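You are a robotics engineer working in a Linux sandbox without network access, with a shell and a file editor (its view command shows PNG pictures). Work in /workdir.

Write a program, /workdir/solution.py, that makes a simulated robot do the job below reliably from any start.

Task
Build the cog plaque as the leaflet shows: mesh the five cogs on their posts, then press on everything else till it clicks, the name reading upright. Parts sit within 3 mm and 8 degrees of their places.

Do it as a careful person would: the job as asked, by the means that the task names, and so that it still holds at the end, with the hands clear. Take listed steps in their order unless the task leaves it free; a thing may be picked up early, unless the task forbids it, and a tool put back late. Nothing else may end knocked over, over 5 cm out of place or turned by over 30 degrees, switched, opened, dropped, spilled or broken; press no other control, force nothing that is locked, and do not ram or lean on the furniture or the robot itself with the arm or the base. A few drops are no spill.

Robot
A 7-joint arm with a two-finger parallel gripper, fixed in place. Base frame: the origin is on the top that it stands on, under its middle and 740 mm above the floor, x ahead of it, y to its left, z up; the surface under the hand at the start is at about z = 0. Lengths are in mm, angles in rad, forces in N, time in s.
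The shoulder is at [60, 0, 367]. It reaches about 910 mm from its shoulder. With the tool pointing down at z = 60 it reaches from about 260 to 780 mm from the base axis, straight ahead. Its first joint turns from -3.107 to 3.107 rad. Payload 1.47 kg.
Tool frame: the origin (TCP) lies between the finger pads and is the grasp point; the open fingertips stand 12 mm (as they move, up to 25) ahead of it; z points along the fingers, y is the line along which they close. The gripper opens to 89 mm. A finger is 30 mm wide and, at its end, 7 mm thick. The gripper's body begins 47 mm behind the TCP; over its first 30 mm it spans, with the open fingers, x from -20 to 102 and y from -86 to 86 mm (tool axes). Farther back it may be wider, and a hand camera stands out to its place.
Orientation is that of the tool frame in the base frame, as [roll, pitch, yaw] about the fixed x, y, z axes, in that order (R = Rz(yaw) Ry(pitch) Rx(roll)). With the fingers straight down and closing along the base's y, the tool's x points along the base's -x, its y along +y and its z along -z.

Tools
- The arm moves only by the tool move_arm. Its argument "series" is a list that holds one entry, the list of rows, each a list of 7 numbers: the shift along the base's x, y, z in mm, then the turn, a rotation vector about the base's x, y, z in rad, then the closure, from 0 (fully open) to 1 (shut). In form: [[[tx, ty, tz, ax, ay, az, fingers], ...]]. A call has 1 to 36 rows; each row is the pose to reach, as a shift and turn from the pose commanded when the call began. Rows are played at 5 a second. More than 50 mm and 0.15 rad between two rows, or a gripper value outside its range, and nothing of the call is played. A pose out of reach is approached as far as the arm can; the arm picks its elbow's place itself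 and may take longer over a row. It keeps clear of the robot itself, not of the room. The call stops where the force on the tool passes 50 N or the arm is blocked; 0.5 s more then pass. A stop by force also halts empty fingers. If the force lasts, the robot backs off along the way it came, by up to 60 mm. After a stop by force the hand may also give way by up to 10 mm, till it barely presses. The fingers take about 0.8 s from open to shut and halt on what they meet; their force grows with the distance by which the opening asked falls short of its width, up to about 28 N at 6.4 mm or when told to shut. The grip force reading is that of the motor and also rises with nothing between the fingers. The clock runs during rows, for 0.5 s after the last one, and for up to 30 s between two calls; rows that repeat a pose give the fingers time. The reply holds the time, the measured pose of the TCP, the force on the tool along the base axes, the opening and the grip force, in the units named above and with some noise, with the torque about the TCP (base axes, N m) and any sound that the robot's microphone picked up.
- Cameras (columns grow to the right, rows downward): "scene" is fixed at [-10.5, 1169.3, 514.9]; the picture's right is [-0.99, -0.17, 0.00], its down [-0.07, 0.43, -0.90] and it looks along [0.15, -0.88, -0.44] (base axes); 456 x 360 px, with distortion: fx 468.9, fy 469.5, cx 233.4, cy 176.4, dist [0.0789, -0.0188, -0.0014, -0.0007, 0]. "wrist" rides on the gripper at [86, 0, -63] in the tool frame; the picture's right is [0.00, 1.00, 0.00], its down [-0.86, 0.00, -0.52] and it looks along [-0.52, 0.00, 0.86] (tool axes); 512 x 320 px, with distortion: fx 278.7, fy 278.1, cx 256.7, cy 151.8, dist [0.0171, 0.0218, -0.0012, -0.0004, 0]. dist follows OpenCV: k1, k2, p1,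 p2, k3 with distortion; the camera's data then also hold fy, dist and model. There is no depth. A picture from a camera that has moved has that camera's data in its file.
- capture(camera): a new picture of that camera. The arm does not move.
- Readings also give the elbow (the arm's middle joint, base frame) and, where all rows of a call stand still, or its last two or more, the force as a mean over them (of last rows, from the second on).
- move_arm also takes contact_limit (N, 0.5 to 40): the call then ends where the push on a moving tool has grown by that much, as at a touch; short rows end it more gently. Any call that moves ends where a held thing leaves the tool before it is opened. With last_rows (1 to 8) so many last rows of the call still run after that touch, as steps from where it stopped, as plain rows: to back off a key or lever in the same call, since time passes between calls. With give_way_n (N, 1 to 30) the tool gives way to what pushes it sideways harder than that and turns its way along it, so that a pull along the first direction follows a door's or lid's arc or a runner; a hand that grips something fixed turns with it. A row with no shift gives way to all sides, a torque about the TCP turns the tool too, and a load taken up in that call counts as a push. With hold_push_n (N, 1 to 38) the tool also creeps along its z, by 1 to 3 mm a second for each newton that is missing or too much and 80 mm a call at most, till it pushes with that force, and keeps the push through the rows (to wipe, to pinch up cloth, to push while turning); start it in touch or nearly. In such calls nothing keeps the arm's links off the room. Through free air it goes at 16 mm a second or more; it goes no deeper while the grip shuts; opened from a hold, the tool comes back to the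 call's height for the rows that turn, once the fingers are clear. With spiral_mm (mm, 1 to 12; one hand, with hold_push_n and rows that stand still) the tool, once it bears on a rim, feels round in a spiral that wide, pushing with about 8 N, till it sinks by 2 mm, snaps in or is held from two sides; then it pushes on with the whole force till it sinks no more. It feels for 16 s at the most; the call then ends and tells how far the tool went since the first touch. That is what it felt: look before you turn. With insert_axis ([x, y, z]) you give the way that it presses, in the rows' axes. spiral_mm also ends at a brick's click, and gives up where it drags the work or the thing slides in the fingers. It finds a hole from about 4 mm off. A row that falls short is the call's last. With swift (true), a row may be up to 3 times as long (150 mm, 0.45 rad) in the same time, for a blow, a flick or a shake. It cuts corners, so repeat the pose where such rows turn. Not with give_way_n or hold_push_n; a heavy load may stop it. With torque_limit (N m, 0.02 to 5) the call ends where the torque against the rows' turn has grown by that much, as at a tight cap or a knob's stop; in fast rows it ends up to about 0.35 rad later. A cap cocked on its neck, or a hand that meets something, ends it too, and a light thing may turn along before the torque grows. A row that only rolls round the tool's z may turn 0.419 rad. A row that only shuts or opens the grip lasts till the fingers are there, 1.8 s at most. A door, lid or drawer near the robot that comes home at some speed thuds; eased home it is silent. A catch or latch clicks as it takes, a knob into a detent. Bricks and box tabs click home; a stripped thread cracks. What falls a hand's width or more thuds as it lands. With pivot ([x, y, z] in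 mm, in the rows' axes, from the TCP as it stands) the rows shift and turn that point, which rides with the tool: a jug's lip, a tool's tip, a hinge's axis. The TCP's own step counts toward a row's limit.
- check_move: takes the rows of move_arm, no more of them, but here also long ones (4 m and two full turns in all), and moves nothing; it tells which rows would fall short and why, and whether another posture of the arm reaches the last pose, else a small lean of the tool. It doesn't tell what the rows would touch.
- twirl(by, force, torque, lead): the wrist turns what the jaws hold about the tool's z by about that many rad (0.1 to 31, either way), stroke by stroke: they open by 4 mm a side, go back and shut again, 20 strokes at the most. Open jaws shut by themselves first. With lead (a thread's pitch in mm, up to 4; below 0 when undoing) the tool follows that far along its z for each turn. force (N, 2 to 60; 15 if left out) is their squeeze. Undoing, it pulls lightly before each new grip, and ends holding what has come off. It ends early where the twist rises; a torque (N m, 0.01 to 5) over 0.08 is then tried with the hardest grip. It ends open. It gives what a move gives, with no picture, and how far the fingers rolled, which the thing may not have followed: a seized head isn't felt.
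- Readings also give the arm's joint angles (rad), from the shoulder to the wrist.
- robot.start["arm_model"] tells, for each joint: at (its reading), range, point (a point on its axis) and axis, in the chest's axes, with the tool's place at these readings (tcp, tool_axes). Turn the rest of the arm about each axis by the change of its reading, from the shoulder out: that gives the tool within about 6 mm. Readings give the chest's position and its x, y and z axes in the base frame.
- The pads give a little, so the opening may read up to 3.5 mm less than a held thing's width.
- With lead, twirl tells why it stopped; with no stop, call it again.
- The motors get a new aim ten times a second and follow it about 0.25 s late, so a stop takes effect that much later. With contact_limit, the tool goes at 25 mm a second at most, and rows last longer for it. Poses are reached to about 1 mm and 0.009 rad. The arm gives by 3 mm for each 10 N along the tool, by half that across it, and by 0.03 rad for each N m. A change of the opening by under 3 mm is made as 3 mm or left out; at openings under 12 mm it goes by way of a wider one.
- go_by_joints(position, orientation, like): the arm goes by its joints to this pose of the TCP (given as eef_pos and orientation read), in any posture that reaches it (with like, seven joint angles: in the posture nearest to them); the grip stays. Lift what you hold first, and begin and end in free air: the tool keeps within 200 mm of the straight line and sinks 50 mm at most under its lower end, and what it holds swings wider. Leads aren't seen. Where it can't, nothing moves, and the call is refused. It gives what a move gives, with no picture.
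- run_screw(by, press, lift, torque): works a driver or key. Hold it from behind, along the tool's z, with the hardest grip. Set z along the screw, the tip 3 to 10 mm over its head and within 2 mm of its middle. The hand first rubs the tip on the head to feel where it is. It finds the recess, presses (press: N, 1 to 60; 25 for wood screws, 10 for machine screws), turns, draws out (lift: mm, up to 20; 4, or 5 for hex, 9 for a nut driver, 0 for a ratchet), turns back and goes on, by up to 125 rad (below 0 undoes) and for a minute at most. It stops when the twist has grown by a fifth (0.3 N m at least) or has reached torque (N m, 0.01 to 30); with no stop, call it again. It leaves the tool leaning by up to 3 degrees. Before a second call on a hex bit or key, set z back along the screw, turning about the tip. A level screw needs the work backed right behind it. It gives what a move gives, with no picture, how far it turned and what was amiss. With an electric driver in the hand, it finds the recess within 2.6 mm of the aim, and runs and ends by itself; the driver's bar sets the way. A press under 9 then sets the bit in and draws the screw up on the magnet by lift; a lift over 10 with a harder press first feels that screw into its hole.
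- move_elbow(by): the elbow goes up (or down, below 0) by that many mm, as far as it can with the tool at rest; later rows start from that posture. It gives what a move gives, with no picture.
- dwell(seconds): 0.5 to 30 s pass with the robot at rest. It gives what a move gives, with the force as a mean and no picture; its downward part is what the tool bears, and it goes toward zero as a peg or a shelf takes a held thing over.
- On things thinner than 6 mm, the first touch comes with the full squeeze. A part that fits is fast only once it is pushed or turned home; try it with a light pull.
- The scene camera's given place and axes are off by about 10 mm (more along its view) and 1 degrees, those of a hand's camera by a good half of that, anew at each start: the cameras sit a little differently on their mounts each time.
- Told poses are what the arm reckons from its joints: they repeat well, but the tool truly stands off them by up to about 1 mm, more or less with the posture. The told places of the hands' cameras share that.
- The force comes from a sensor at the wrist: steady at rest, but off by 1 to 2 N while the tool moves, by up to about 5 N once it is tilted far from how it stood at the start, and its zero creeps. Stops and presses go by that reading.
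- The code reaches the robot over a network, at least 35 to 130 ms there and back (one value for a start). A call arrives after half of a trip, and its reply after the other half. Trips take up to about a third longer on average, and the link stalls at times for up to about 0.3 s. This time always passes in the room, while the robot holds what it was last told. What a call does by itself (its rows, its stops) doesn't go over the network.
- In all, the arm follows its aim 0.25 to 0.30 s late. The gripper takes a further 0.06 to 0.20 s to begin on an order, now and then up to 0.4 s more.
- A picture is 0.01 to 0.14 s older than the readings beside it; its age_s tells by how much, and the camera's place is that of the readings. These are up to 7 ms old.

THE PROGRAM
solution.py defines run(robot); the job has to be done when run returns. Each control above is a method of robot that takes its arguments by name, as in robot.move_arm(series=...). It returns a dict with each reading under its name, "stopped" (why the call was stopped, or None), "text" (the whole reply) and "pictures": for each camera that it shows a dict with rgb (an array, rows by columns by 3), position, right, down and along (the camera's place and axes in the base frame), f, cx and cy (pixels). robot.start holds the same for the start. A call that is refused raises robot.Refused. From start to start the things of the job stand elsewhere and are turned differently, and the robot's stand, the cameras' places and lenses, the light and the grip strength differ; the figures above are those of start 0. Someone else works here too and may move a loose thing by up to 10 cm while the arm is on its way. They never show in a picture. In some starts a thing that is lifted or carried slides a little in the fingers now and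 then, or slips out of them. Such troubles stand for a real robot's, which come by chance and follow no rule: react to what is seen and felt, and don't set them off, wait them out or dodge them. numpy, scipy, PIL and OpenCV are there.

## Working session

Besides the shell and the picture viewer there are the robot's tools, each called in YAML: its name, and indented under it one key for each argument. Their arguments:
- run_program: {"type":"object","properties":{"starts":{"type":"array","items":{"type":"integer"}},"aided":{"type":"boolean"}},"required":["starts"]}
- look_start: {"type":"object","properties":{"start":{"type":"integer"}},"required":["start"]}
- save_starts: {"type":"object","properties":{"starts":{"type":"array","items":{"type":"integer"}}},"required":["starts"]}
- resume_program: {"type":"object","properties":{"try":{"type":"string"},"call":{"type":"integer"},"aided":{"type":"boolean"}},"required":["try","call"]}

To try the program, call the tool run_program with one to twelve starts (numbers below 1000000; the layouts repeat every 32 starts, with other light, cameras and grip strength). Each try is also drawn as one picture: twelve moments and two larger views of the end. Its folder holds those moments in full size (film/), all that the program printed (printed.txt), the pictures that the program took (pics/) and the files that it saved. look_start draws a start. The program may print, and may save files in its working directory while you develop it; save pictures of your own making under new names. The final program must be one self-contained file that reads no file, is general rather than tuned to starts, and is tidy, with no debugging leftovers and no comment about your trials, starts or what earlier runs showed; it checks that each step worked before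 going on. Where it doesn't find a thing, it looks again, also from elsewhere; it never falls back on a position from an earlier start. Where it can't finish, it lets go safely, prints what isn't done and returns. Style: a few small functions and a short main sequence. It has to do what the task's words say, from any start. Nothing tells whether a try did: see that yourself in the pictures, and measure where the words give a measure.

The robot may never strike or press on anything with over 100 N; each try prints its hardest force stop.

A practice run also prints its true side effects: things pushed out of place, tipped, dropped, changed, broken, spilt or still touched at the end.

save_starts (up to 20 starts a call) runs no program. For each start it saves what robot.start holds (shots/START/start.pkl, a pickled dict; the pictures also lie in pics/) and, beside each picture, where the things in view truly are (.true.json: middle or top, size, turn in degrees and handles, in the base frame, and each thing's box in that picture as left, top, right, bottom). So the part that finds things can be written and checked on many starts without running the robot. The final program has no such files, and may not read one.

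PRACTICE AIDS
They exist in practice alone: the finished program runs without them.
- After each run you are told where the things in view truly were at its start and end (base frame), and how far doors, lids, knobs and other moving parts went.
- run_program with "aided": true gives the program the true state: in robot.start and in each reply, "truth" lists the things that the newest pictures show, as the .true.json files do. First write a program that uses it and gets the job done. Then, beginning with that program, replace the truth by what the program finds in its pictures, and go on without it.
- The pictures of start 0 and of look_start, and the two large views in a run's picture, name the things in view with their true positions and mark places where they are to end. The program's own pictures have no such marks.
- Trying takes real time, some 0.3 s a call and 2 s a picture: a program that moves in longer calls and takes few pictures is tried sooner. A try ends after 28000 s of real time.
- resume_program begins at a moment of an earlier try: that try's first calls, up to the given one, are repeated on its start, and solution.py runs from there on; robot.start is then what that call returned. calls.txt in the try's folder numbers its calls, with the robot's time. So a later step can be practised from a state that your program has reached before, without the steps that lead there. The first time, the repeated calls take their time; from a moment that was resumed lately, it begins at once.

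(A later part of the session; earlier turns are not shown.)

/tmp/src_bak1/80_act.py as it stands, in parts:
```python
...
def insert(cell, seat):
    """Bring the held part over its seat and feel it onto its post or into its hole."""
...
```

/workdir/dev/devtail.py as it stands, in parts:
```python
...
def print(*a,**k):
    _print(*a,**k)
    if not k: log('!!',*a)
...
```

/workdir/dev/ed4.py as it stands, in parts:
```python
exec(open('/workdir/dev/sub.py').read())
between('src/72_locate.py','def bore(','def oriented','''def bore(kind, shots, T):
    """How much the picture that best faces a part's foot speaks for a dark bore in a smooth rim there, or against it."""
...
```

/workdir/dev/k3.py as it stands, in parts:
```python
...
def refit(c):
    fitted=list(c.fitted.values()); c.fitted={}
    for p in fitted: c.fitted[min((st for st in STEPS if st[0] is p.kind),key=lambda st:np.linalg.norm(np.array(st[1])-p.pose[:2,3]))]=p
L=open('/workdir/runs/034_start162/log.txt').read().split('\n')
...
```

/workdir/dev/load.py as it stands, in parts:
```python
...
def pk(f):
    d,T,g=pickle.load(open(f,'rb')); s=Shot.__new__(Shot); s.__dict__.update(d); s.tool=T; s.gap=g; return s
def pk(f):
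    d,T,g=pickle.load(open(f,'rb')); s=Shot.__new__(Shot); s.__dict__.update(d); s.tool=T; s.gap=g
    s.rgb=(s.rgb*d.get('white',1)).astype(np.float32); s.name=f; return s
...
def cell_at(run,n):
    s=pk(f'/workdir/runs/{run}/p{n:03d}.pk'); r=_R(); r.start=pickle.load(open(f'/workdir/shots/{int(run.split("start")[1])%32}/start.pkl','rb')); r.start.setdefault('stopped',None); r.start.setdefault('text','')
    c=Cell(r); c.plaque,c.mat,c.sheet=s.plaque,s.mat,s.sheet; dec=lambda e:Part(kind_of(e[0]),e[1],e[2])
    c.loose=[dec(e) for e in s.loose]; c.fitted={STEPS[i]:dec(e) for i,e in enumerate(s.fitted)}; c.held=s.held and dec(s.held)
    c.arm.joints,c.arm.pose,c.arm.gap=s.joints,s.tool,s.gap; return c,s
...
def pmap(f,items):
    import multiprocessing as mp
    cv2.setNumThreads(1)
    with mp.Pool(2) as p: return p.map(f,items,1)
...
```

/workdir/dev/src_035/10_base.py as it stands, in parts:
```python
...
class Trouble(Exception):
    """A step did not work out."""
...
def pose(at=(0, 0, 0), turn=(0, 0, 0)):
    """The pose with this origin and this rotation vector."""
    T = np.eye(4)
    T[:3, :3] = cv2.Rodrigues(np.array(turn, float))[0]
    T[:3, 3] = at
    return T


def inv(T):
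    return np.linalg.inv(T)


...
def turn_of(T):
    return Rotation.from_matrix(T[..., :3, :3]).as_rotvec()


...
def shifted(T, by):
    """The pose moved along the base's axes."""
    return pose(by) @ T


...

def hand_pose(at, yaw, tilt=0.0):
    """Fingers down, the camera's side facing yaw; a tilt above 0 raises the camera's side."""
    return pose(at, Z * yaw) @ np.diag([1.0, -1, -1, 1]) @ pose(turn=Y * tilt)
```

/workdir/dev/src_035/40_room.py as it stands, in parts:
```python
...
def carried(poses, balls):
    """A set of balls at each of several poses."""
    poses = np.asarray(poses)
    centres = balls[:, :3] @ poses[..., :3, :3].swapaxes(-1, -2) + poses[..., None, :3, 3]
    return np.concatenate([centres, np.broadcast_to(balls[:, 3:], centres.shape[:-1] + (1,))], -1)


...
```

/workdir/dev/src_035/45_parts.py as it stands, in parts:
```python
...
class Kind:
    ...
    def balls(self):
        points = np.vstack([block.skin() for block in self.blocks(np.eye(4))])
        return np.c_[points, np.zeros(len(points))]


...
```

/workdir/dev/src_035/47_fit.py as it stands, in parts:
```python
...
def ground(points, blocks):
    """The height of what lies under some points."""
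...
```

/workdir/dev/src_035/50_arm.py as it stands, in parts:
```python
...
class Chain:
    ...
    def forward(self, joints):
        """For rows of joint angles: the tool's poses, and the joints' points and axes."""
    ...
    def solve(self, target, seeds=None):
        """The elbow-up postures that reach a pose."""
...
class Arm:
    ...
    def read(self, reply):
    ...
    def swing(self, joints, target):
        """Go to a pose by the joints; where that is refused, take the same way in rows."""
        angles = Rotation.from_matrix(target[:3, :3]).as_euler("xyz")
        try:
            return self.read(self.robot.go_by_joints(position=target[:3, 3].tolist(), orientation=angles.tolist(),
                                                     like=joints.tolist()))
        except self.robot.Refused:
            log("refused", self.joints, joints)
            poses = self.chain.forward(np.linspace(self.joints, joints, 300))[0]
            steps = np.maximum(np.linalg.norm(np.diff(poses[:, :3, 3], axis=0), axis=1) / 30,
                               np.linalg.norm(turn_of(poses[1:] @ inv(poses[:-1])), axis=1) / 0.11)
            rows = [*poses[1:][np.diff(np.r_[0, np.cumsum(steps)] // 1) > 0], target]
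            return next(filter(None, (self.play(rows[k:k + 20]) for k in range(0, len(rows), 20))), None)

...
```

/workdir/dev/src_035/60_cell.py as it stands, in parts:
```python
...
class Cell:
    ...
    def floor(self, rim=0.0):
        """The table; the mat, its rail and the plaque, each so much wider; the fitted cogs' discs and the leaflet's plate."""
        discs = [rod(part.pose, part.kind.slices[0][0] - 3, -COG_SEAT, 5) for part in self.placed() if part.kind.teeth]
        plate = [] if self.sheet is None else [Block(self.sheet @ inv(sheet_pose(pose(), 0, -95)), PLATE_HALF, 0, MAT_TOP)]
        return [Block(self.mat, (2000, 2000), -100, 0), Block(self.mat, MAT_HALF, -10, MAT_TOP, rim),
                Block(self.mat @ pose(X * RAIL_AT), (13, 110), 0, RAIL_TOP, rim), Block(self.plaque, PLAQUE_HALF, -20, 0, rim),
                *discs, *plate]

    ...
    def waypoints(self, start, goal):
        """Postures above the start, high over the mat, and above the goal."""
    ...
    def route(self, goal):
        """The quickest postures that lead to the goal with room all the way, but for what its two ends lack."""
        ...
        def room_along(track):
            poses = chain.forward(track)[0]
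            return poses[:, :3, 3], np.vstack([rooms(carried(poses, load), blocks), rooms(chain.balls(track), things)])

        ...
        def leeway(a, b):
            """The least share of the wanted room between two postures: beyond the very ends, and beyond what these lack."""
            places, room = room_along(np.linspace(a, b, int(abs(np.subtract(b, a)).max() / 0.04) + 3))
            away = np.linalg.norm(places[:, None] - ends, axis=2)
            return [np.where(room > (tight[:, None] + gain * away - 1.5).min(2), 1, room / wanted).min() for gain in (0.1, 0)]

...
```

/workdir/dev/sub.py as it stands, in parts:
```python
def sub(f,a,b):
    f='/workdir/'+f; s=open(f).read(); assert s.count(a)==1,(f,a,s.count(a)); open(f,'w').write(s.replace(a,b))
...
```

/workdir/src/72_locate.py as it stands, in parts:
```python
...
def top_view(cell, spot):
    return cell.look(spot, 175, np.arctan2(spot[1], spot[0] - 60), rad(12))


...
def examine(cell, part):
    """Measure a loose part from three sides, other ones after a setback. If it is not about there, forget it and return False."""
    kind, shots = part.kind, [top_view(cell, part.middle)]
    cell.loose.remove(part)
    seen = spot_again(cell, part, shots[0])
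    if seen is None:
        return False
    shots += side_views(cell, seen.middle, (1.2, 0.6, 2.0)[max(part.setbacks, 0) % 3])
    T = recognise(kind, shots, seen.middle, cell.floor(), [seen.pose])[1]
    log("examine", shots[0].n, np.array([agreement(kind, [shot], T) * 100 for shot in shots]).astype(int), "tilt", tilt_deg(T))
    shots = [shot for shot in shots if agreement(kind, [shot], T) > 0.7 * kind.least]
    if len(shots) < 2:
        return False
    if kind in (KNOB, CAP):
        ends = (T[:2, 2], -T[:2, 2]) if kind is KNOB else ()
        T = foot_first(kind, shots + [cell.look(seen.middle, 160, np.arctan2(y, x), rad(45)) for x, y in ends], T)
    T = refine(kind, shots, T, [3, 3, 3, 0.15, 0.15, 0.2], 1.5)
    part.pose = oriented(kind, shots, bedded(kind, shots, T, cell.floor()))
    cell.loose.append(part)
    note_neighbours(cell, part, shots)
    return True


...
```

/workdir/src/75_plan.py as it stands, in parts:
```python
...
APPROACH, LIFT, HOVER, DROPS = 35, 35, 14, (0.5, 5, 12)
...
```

```bash
cd /workdir && sed -n '/def waypoints/,/def photo/p' src/60_cell.py; grep -B3 -A3 "blocked" runs/037_start160/log.txt | cut -c1-250; grep -h "^refused" runs/03[57]*/log.txt | head -30; awk '$2>680 && $2<690' runs/037_start164/calls.txt; awk '$2>772 && $2<782' runs/037_start157/calls.txt; awk '$2>136 && $2<156' runs/035_start134/calls.txt
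```

```text
    def waypoints(self, start, goal):
        """Postures above the start, high over the mat, and above the goal."""
        chain = self.arm.chain

        def raised(joints):
            T = chain.forward(joints)[0][0]
            out, (right, ahead) = unit((T[:3, 3] - chain.points[0]) * [1, 1, 0]), self.mat[:3, :2].T
            steps = [Z * 50, Z * 120, Z * 200, Z * 60 - out * 50, Z * 120 - out * 80, Z * 120 + out * 80, Z * 200 + out * 100,
                     Z * 15 - ahead * 70, Z * 70 - ahead * 130, Z * 40 + ahead * 80, Z * 40 + right * 60, Z * 40 - right * 60]
            return [tuple(q) for step in steps for q in chain.solve(shifted(T, step), joints)]

        over = [(*q[:6], roll) for x in (-150, 150) for q in chain.solve(hand_pose(apply(self.mat, [x, -40, 230]), 0))[:1]
                for roll in np.linspace(start[6], goal[6], 3)]
        return raised(start), over, raised(goal)

    def route(self, goal):
        """The quickest postures that lead to the goal with room all the way, but for what its two ends lack."""
        chain, blocks, load, start = self.arm.chain, self.obstacles(), self.load(), self.arm.joints
        things = [block for block in blocks if block is not COLUMN]
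        wanted = np.c_[[22] * len(blocks) + [6] * len(things)]

        def room_along(track):
            poses = chain.forward(track)[0]
            return poses[:, :3, 3], np.vstack([rooms(carried(poses, load), blocks), rooms(chain.balls(track), things)])

        @cache
        def leeway(a, b):
            """The least share of the wanted room between two postures: beyond the very ends, and beyond what these lack."""
            places, room = room_along(np.linspace(a, b, int(abs(np.subtract(b, a)).max() / 0.04) + 3))
            away = np.linalg.norm(places[:, None] - ends, axis=2)
            return [np.where(room > (tight[:, None] + gain * away - 1.5).min(2), 1, room / wanted).min() for gain in (0.1, 0)]

        ends, tight = room_along([start, goal])
        if leeway(tuple(start), tuple(goal))[0] >= 1:
            return [goal]
        ways = [[tuple(start), *filter(None, stops), tuple(goal)]
                for stops in product(*([()] + some for some in self.waypoints(start, goal)))]
        ways.sort(key=lambda way: (abs(np.diff(way, axis=0)).max(1) + 0.8).sum())
        for (measure, least), way in product(((0, 1), (0, 0.4), (1, 0.25)), ways):
            if all(leeway(a, b)[measure] >= least for a, b in zip(way, way[1:])):
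                return np.array(way[1:])
        raise Trouble("there is no free way")

    def travel(self, target, goal):
        """Bring the hand to a pose, in the given posture."""
        arm, start = self.arm, self.arm.joints
        for stop in self.route(goal):
            for joints in np.linspace(start, stop, int(abs(stop - start)[:6].max() / 1.3) + 2)[1:]:
                stopped = arm.swing(joints, target if np.allclose(joints, goal) else arm.chain.forward(joints)[0][0])
                if stopped:
                    raise Trouble(f"the move was stopped: {stopped}")
            start = stop

    def photo(self, masked=True):
bedded [(0.6, 1), (0.71, 0)]
at [219.   74.4  10.8] tilt 0 yaw -90.8 key [ -15.  -110.4] [13.6 -0.  28.3] 24 36 direct 
refused [ 0.8 -0.   0.   2.8  2.8 -0.5  2.2] [ 0.5 -0.   0.   3.1  1.8  0.2  0.4]
?? t 1248.5 [238.4  66.2  77.6] gap 49.6 stopped in row 2: the arm was blocked (arm near the robot's body); the commanded pose is now the measured one []
!! Trying again: the move was stopped: stopped in row 2: the arm was blocked (arm near the robot's body); the commanded pose is now the measured one.
== name plate (-14, -56) 1248.5
examine 137 [87 69 66] tilt 1
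bedded [(0.61, 1), (0.75, 0)]
refused [ 0.9  0.2  0.   2.9  2.1 -0.4 -0.2] [ 0.3 -0.1  0.   3.1  1.4  0.1  1.1]
refused [ 0.1  0.  -0.   2.9 -1.1  0.  -0.7] [-1.   0.2  0.   3.  -2.2 -0.3  0. ]
refused [-0.3  0.8  0.   1.7 -0.2  0.6 -1.5] [-0.   0.8  0.   1.7 -1.4  1.3  2.5]
refused [-1.2  0.3 -0.1  2.6  0.1  0.2  0.6] [-0.8  0.4  0.   2.2 -1.1  1.3  2.6]
refused [-1.2  0.3 -0.   2.6 -0.5  0.2 -1.2] [-0.   0.6  0.   1.8 -1.5  1.2  2.4]
refused [-0.5  0.6  0.   2.4 -0.7 -0.4  1. ] [-0.4  0.2  0.   2.5 -1.2  0.5  2.2]
refused [-1.4  0.3  0.   2.7 -0.7  0.1 -2.1] [-0.8  0.4  0.   2.3 -1.1  0.8  0.2]
refused [ 0.7  0.   0.1  2.8  1.2  0.2 -0.1] [ 0.9  0.1  0.   3.   2.3 -0.3 -0. ]
refused [ 1.3  0.6  0.   2.  -0.3  0.5 -1.4] [ 1.4  1.   0.   1.4 -1.2  1.6  2.4]
refused [ 0.1 -0.3  0.1  2.8  0.2  0.6  1.7] [-0.1  0.7  0.   2.7  1.5  1.2  2.8]
refused [ 0.9 -0.   0.   3.   1.   0.2 -0.2] [ 0.8 -0.2  0.   3.1  2.   0.2 -2.5]
refused [-0.7  0.1 -0.   2.9 -1.2  0.3 -0.6] [ 0.3  0.4  0.   1.9 -2.4  0.2  2.5]
refused [-0.7  0.2 -0.1  2.8 -1.3  0.  -1.7] [ 0.1  0.4 -0.   2.3 -1.3  0.7  0.3]
refused [ 0.6  0.8  0.   1.7 -0.2  0.7 -1.5] [ 0.6  1.1  0.   0.8 -1.2  1.7  2.1]
refused [-1.   0.2  0.1  2.8 -2.1 -0.3  0.6] [-0.2  0.5  0.1  2.2 -1.1  0.1  0.3]
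refused [-0.6  0.3  0.1  2.7 -0.8  0.  -2.4] [ 0.1  0.4  0.   2.3 -1.1  0.6 -0. ]
refused [ 0.5  0.5 -0.3  2.3 -1.   0.5 -0.1] [ 0.8  0.6  0.   1.8 -1.5  1.3  2.3]
refused [-0.5  0.2 -0.   2.8 -1.1  0.1 -1.4] [ 0.1  0.5 -0.   2.3 -1.1  0.8  0.6]
refused [ 0.  -0.4 -0.   3.   1.7  1.1 -2.6] [-0.1  0.7  0.   2.7  1.9  1.3  2.9]
refused [-0.1 -0.5  0.   3.   1.1  1.5 -2.5] [0.  0.6 0.  2.7 1.4 1.1 3. ]
refused [ 0.9  0.2  0.1  2.8 -0.1  0.1 -2.1] [ 1.1 -0.   0.   2.6 -1.1  0.5  2. ]
refused [-0.1 -0.5 -0.   3.   1.5  1.1 -2.4] [-0.2  0.6  0.   2.7  1.8  1.2  3. ]
refused [-0.7  0.2  0.   2.8  2.1 -0.4 -0.2] [-1.4 -0.1  0.   3.1  1.2  0.1  1.2]
refused [-1.6  0.2 -0.   2.8  0.5  0.3  0.6] [-1.4  0.4  0.   2.1  1.3  1.4 -2.5]
refused [ 0.2  0.1  0.2  2.8  1.2  0.1 -0.1] [ 0.7  0.1  0.   3.   2.4 -0.4 -0.1]
refused [ 1.3  0.6  0.1  2.  -0.3  0.5 -1.4] [ 1.7  0.6  0.   1.9 -1.4  1.3  2.6]
refused [-0.  -0.3 -0.   2.9  1.6  1.2 -2.6] [-0.1  0.7  0.   2.6  1.7  1.3  3. ]
refused [-0.1 -0.3  0.   2.8  0.4  0.7 -0.4] [0.  0.8 0.  2.6 1.6 1.5 2.9]
refused [ 1.3  0.5  0.   2.2 -0.3  0.4 -1.5] [ 1.7  0.6  0.   2.1 -1.3  1.4  2.6]
refused [ 0.8 -0.   0.   2.8  2.8 -0.5  2.2] [ 0.5 -0.   0.   3.1  1.8  0.2  0.4]
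445 681.2 s move_arm
446 682.4 s move_arm
447 684.2 s go_by_joints
448 685.2 s move_arm
449 686.6 s move_arm
450 688.6 s go_by_joints
487 772.3 s move_arm
488 773.5 s move_arm
489 774.9 s move_arm
490 777.0 s go_by_joints
491 778.9 s go_by_joints
492 780.5 s move_arm
493 781.9 s move_arm
76 136.1 s move_arm
77 137.4 s move_arm
78 138.8 s go_by_joints
79 139.8 s go_by_joints
80 140.9 s dwell
81 141.0 s capture
82 142.4 s move_arm
83 154.9 s move_arm
```

```bash
cd /workdir && cat > dev/n5.py <<'EOF'
exec(open('/workdir/dev/k3.py').read().split("if __name__")[0])
def log(*a): pass
cases=[]
for f in sorted(glob.glob('/workdir/runs/037_*/log.txt')):
    run=f.split('/')[-2]; L=[l for l in open(f).read().split('\n') if not l.startswith('refused')]
    for i,l in enumerate(L):
        if l.startswith('last look') and L[i+2].startswith('in hand'): cases.append((run,int(l.split()[2]),int(L[i+2].split()[2]),'direct' in L[i-1]))
def setup(case):
    run,n,m,direct=case
    c,s=cell_at(run,m); refit(c); s0=pk(f'/workdir/runs/{run}/p{n:03d}.pk'); goal=np.array(s.joints)
    T=shifted(s0.tool@pose(Z*APPROACH),Z*LIFT); q=c.arm.chain.solve(T,s0.joints)
    if not len(q): return None,None
    c.arm.joints,c.arm.pose=q[0],T; return c,goal
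def f(case):
    c,goal=setup(case)
    if c is None: return None
    t=time.time(); way=[c.arm.joints,*c.route(goal)]; dt=time.time()-t
    track=np.vstack([np.linspace(a,b,40) for a,b in zip(way,way[1:])]); P=c.arm.chain.forward(track)[0]
    low=carried(P@c.held.pose,c.held.kind.balls())[...,2].min(1); mid=(P@c.held.pose)[:,:3,3]; h=low-ground(mid,c.floor()[:4])
    ds=np.r_[0,np.linalg.norm(np.diff(mid,axis=0),axis=1)]; turn=np.linalg.norm(turn_of(P[1:]@inv(P[:-1])),axis=1).sum()
    return c.held.kind.name,case[3],len(way)-1,(h*ds).sum()/ds.sum(),h.max(),ds.sum(),np.linalg.norm(mid[-1]-mid[0]),turn,track[:,5].min(),track[:,3].max(),dt
if __name__=='__main__':
  R=[r for r in pmap(f,cases) if r]; print(len(R),len(cases))
  for key in sorted({(r[0] if 'cog' not in r[0] else 'cog',r[1]) for r in R}):
    A=np.array([r[2:] for r in R if key[0] in r[0] and r[1]==key[1]]); print(key,len(A),'legs hmean hmax len straight turn',A.mean(0)[:6],'hmax90',np.percentile(A[:,2],90).round(),'bend<.2',(A[:,6]<0.2).sum(),'elbow>2.9',(A[:,7]>2.9).sum(),'dt',A[:,8].max().round(1))
EOF
time python3 dev/n5.py
```

```text
229 229
('cog', True) 60 legs hmean hmax len straight turn [  2.    83.84 124.72 403.88 301.86   1.08] hmax90 191.0 bend<.2 2 elbow>2.9 1 dt 0.6
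('crank knob', False) 5 legs hmean hmax len straight turn [  2.    77.99 117.84 705.56 549.17   1.62] hmax90 169.0 bend<.2 4 elbow>2.9 2 dt 0.4
('crank knob', True) 12 legs hmean hmax len straight turn [  2.17 113.22 206.31 620.38 257.21   3.01] hmax90 235.0 bend<.2 3 elbow>2.9 4 dt 5.5
('dial', True) 12 legs hmean hmax len straight turn [  2.    74.18 116.32 294.94 165.08   1.13] hmax90 191.0 bend<.2 9 elbow>2.9 7 dt 0.8
('name plate', True) 12 legs hmean hmax len straight turn [  2.08  68.71 111.36 338.95 205.73   1.37] hmax90 195.0 bend<.2 7 elbow>2.9 8 dt 0.7
('pearl pin', False) 22 legs hmean hmax len straight turn [  2.    86.58 136.24 608.2  463.65   1.63] hmax90 197.0 bend<.2 4 elbow>2.9 7 dt 1.5
('pearl pin', True) 47 legs hmean hmax len straight turn [  2.13 104.17 190.2  596.29 277.91   3.83] hmax90 227.0 bend<.2 11 elbow>2.9 14 dt 8.5
('rose cap', True) 59 legs hmean hmax len straight turn [  2.    70.37 102.94 348.1  251.57   1.23] hmax90 195.0 bend<.2 11 elbow>2.9 8 dt 0.7
real	0m52.100s
user	1m38.188s
sys	0m0.271s
```

```bash
cd /workdir && cp -r src dev/src_037 && cat > /tmp/e4.py <<'EOF'
import sys; sys.path.insert(0,'/workdir/dev')
from sub import *
sub('src/60_cell.py','''        ends, tight = room_along([start, goal])
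        if leeway(tuple(start), tuple(goal))[0] >= 1:
            return [goal]
        ways = [[tuple(start), *filter(None, stops), tuple(goal)]
                for stops in product(*([()] + some for some in self.waypoints(start, goal)))]
        ways.sort(key=lambda way: (abs(np.diff(way, axis=0)).max(1) + 0.8).sum())
        for (measure, least), way in product(((0, 1), (0, 0.4), (1, 0.25)), ways):
            if all(leeway(a, b)[measure] >= least for a, b in zip(way, way[1:])):
                return np.array(way[1:])
        raise Trouble("there is no free way")
''','''        ends, tight = room_along([start, goal])
        ways = [[tuple(start), tuple(goal)]]
        if leeway(*ways[0])[0] < 1:
            ways = [[tuple(start), *filter(None, stops), tuple(goal)]
                    for stops in product(*([()] + some for some in self.waypoints(start, goal)))]
        ways.sort(key=lambda way: (abs(np.diff(way, axis=0)).max(1) + 0.8).sum())
        for (measure, least), way in product(((0, 1), (0, 0.4), (1, 0.25)), ways):
            if all(leeway(a, b)[measure] >= least for a, b in zip(way, way[1:])):
                return np.array(way if self.held is None else self.lowered(way, leeway))[1:]
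        raise Trouble("there is no free way")

    def lowered(self, way, leeway):
        """A way for carrying: in short legs, and as low and as straight as there is room for, so that a part cannot fall far."""
        chain = self.arm.chain
        track = np.vstack([np.linspace(a, b, 60) for a, b in zip(way, way[1:])])
        stops = [way[0], *map(tuple, track[spaced(chain.forward(track)[0], 70, 0.6)]), way[-1]]
        line = np.linspace(*chain.forward([way[0], way[-1]])[0][:, :3, 3], len(stops))
        for share, axes, k in product((0.2, 0.25, 0.33, 0.5, 1, 0.3), (Z, X + Y), range(1, len(stops) - 1)):
            T = chain.forward(stops[k])[0][0]
            for joints in map(tuple, chain.solve(shifted(T, share * axes * (line[k] - T[:3, 3])), stops[k])):
                easy = joints[3] < max(stops[k][3], 2.85) + 0.01 and abs(np.subtract(joints, stops[k])).max() < 0.5
                if easy and min(leeway(stops[k - 1], joints)[0], leeway(joints, stops[k + 1])[0]) >= 1:
                    stops[k] = joints
        return stops
''')
sub('src/50_arm.py','''            steps = np.maximum(np.linalg.norm(np.diff(poses[:, :3, 3], axis=0), axis=1) / 30,
                               np.linalg.norm(turn_of(poses[1:] @ inv(poses[:-1])), axis=1) / 0.11)
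            rows = [*poses[1:][np.diff(np.r_[0, np.cumsum(steps)] // 1) > 0], target]
''','''            rows = [*poses[spaced(poses, 30, 0.11)], target]
''')
sub('src/10_base.py','''def hand_pose(''','''def spaced(poses, shift, turn):
    """The numbers of those of a close sequence of poses that cut it into equal pieces of at most this shift and turn."""
    along = np.cumsum(np.maximum(np.linalg.norm(np.diff(poses[:, :3, 3], axis=0), axis=1) / shift,
                                 np.linalg.norm(turn_of(poses[1:] @ inv(poses[:-1])), axis=1) / turn))
    return np.searchsorted(along, np.linspace(0, along[-1], int(along[-1]) + 2)[1:-1]) + 1


def hand_pose(''')
EOF
python3 /tmp/e4.py; time python3 dev/n5.py
```

```text
229 229
('cog', True) 60 legs hmean hmax len straight turn [  6.28  47.16  65.01 318.47 301.86   1.08] hmax90 75.0 bend<.2 2 elbow>2.9 1 dt 1.5
('crank knob', False) 5 legs hmean hmax len straight turn [ 10.4   37.84  52.41 613.99 549.17   1.61] hmax90 57.0 bend<.2 4 elbow>2.9 2 dt 1.8
('crank knob', True) 12 legs hmean hmax len straight turn [  9.5   50.67  83.16 348.07 257.21   3.01] hmax90 153.0 bend<.2 4 elbow>2.9 1 dt 5.8
('dial', True) 12 legs hmean hmax len straight turn [  4.92  53.51  80.51 231.28 165.08   1.13] hmax90 138.0 bend<.2 9 elbow>2.9 5 dt 1.4
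('name plate', True) 12 legs hmean hmax len straight turn [  5.33  45.34  66.01 252.14 205.73   1.37] hmax90 68.0 bend<.2 7 elbow>2.9 8 dt 1.3
('pearl pin', False) 22 legs hmean hmax len straight turn [  9.18  47.2   77.06 536.29 463.65   1.62] hmax90 131.0 bend<.2 5 elbow>2.9 3 dt 2.6
('pearl pin', True) 47 legs hmean hmax len straight turn [ 10.62  50.17  84.4  397.   277.91   3.82] hmax90 179.0 bend<.2 14 elbow>2.9 7 dt 9.9
('rose cap', True) 59 legs hmean hmax len straight turn [  5.59  45.04  58.94 268.08 251.57   1.23] hmax90 73.0 bend<.2 13 elbow>2.9 5 dt 1.8
real	2m11.499s
user	4m6.014s
sys	0m0.181s
```

```bash
cd /workdir && cat > /tmp/e5.py <<'EOF'
import sys; sys.path.insert(0,'/workdir/dev')
from sub import *
sub('src/72_locate.py','''    kind, shots = part.kind, [top_view(cell, part.middle)]
    cell.loose.remove(part)
''','''    cell.loose.remove(part)
    kind, shots = part.kind, [top_view(cell, part.middle)]
''')
EOF
python3 /tmp/e5.py; sh dev/mk.sh none.py; python3 -m py_compile solution.py
```

```text
(no output)
```

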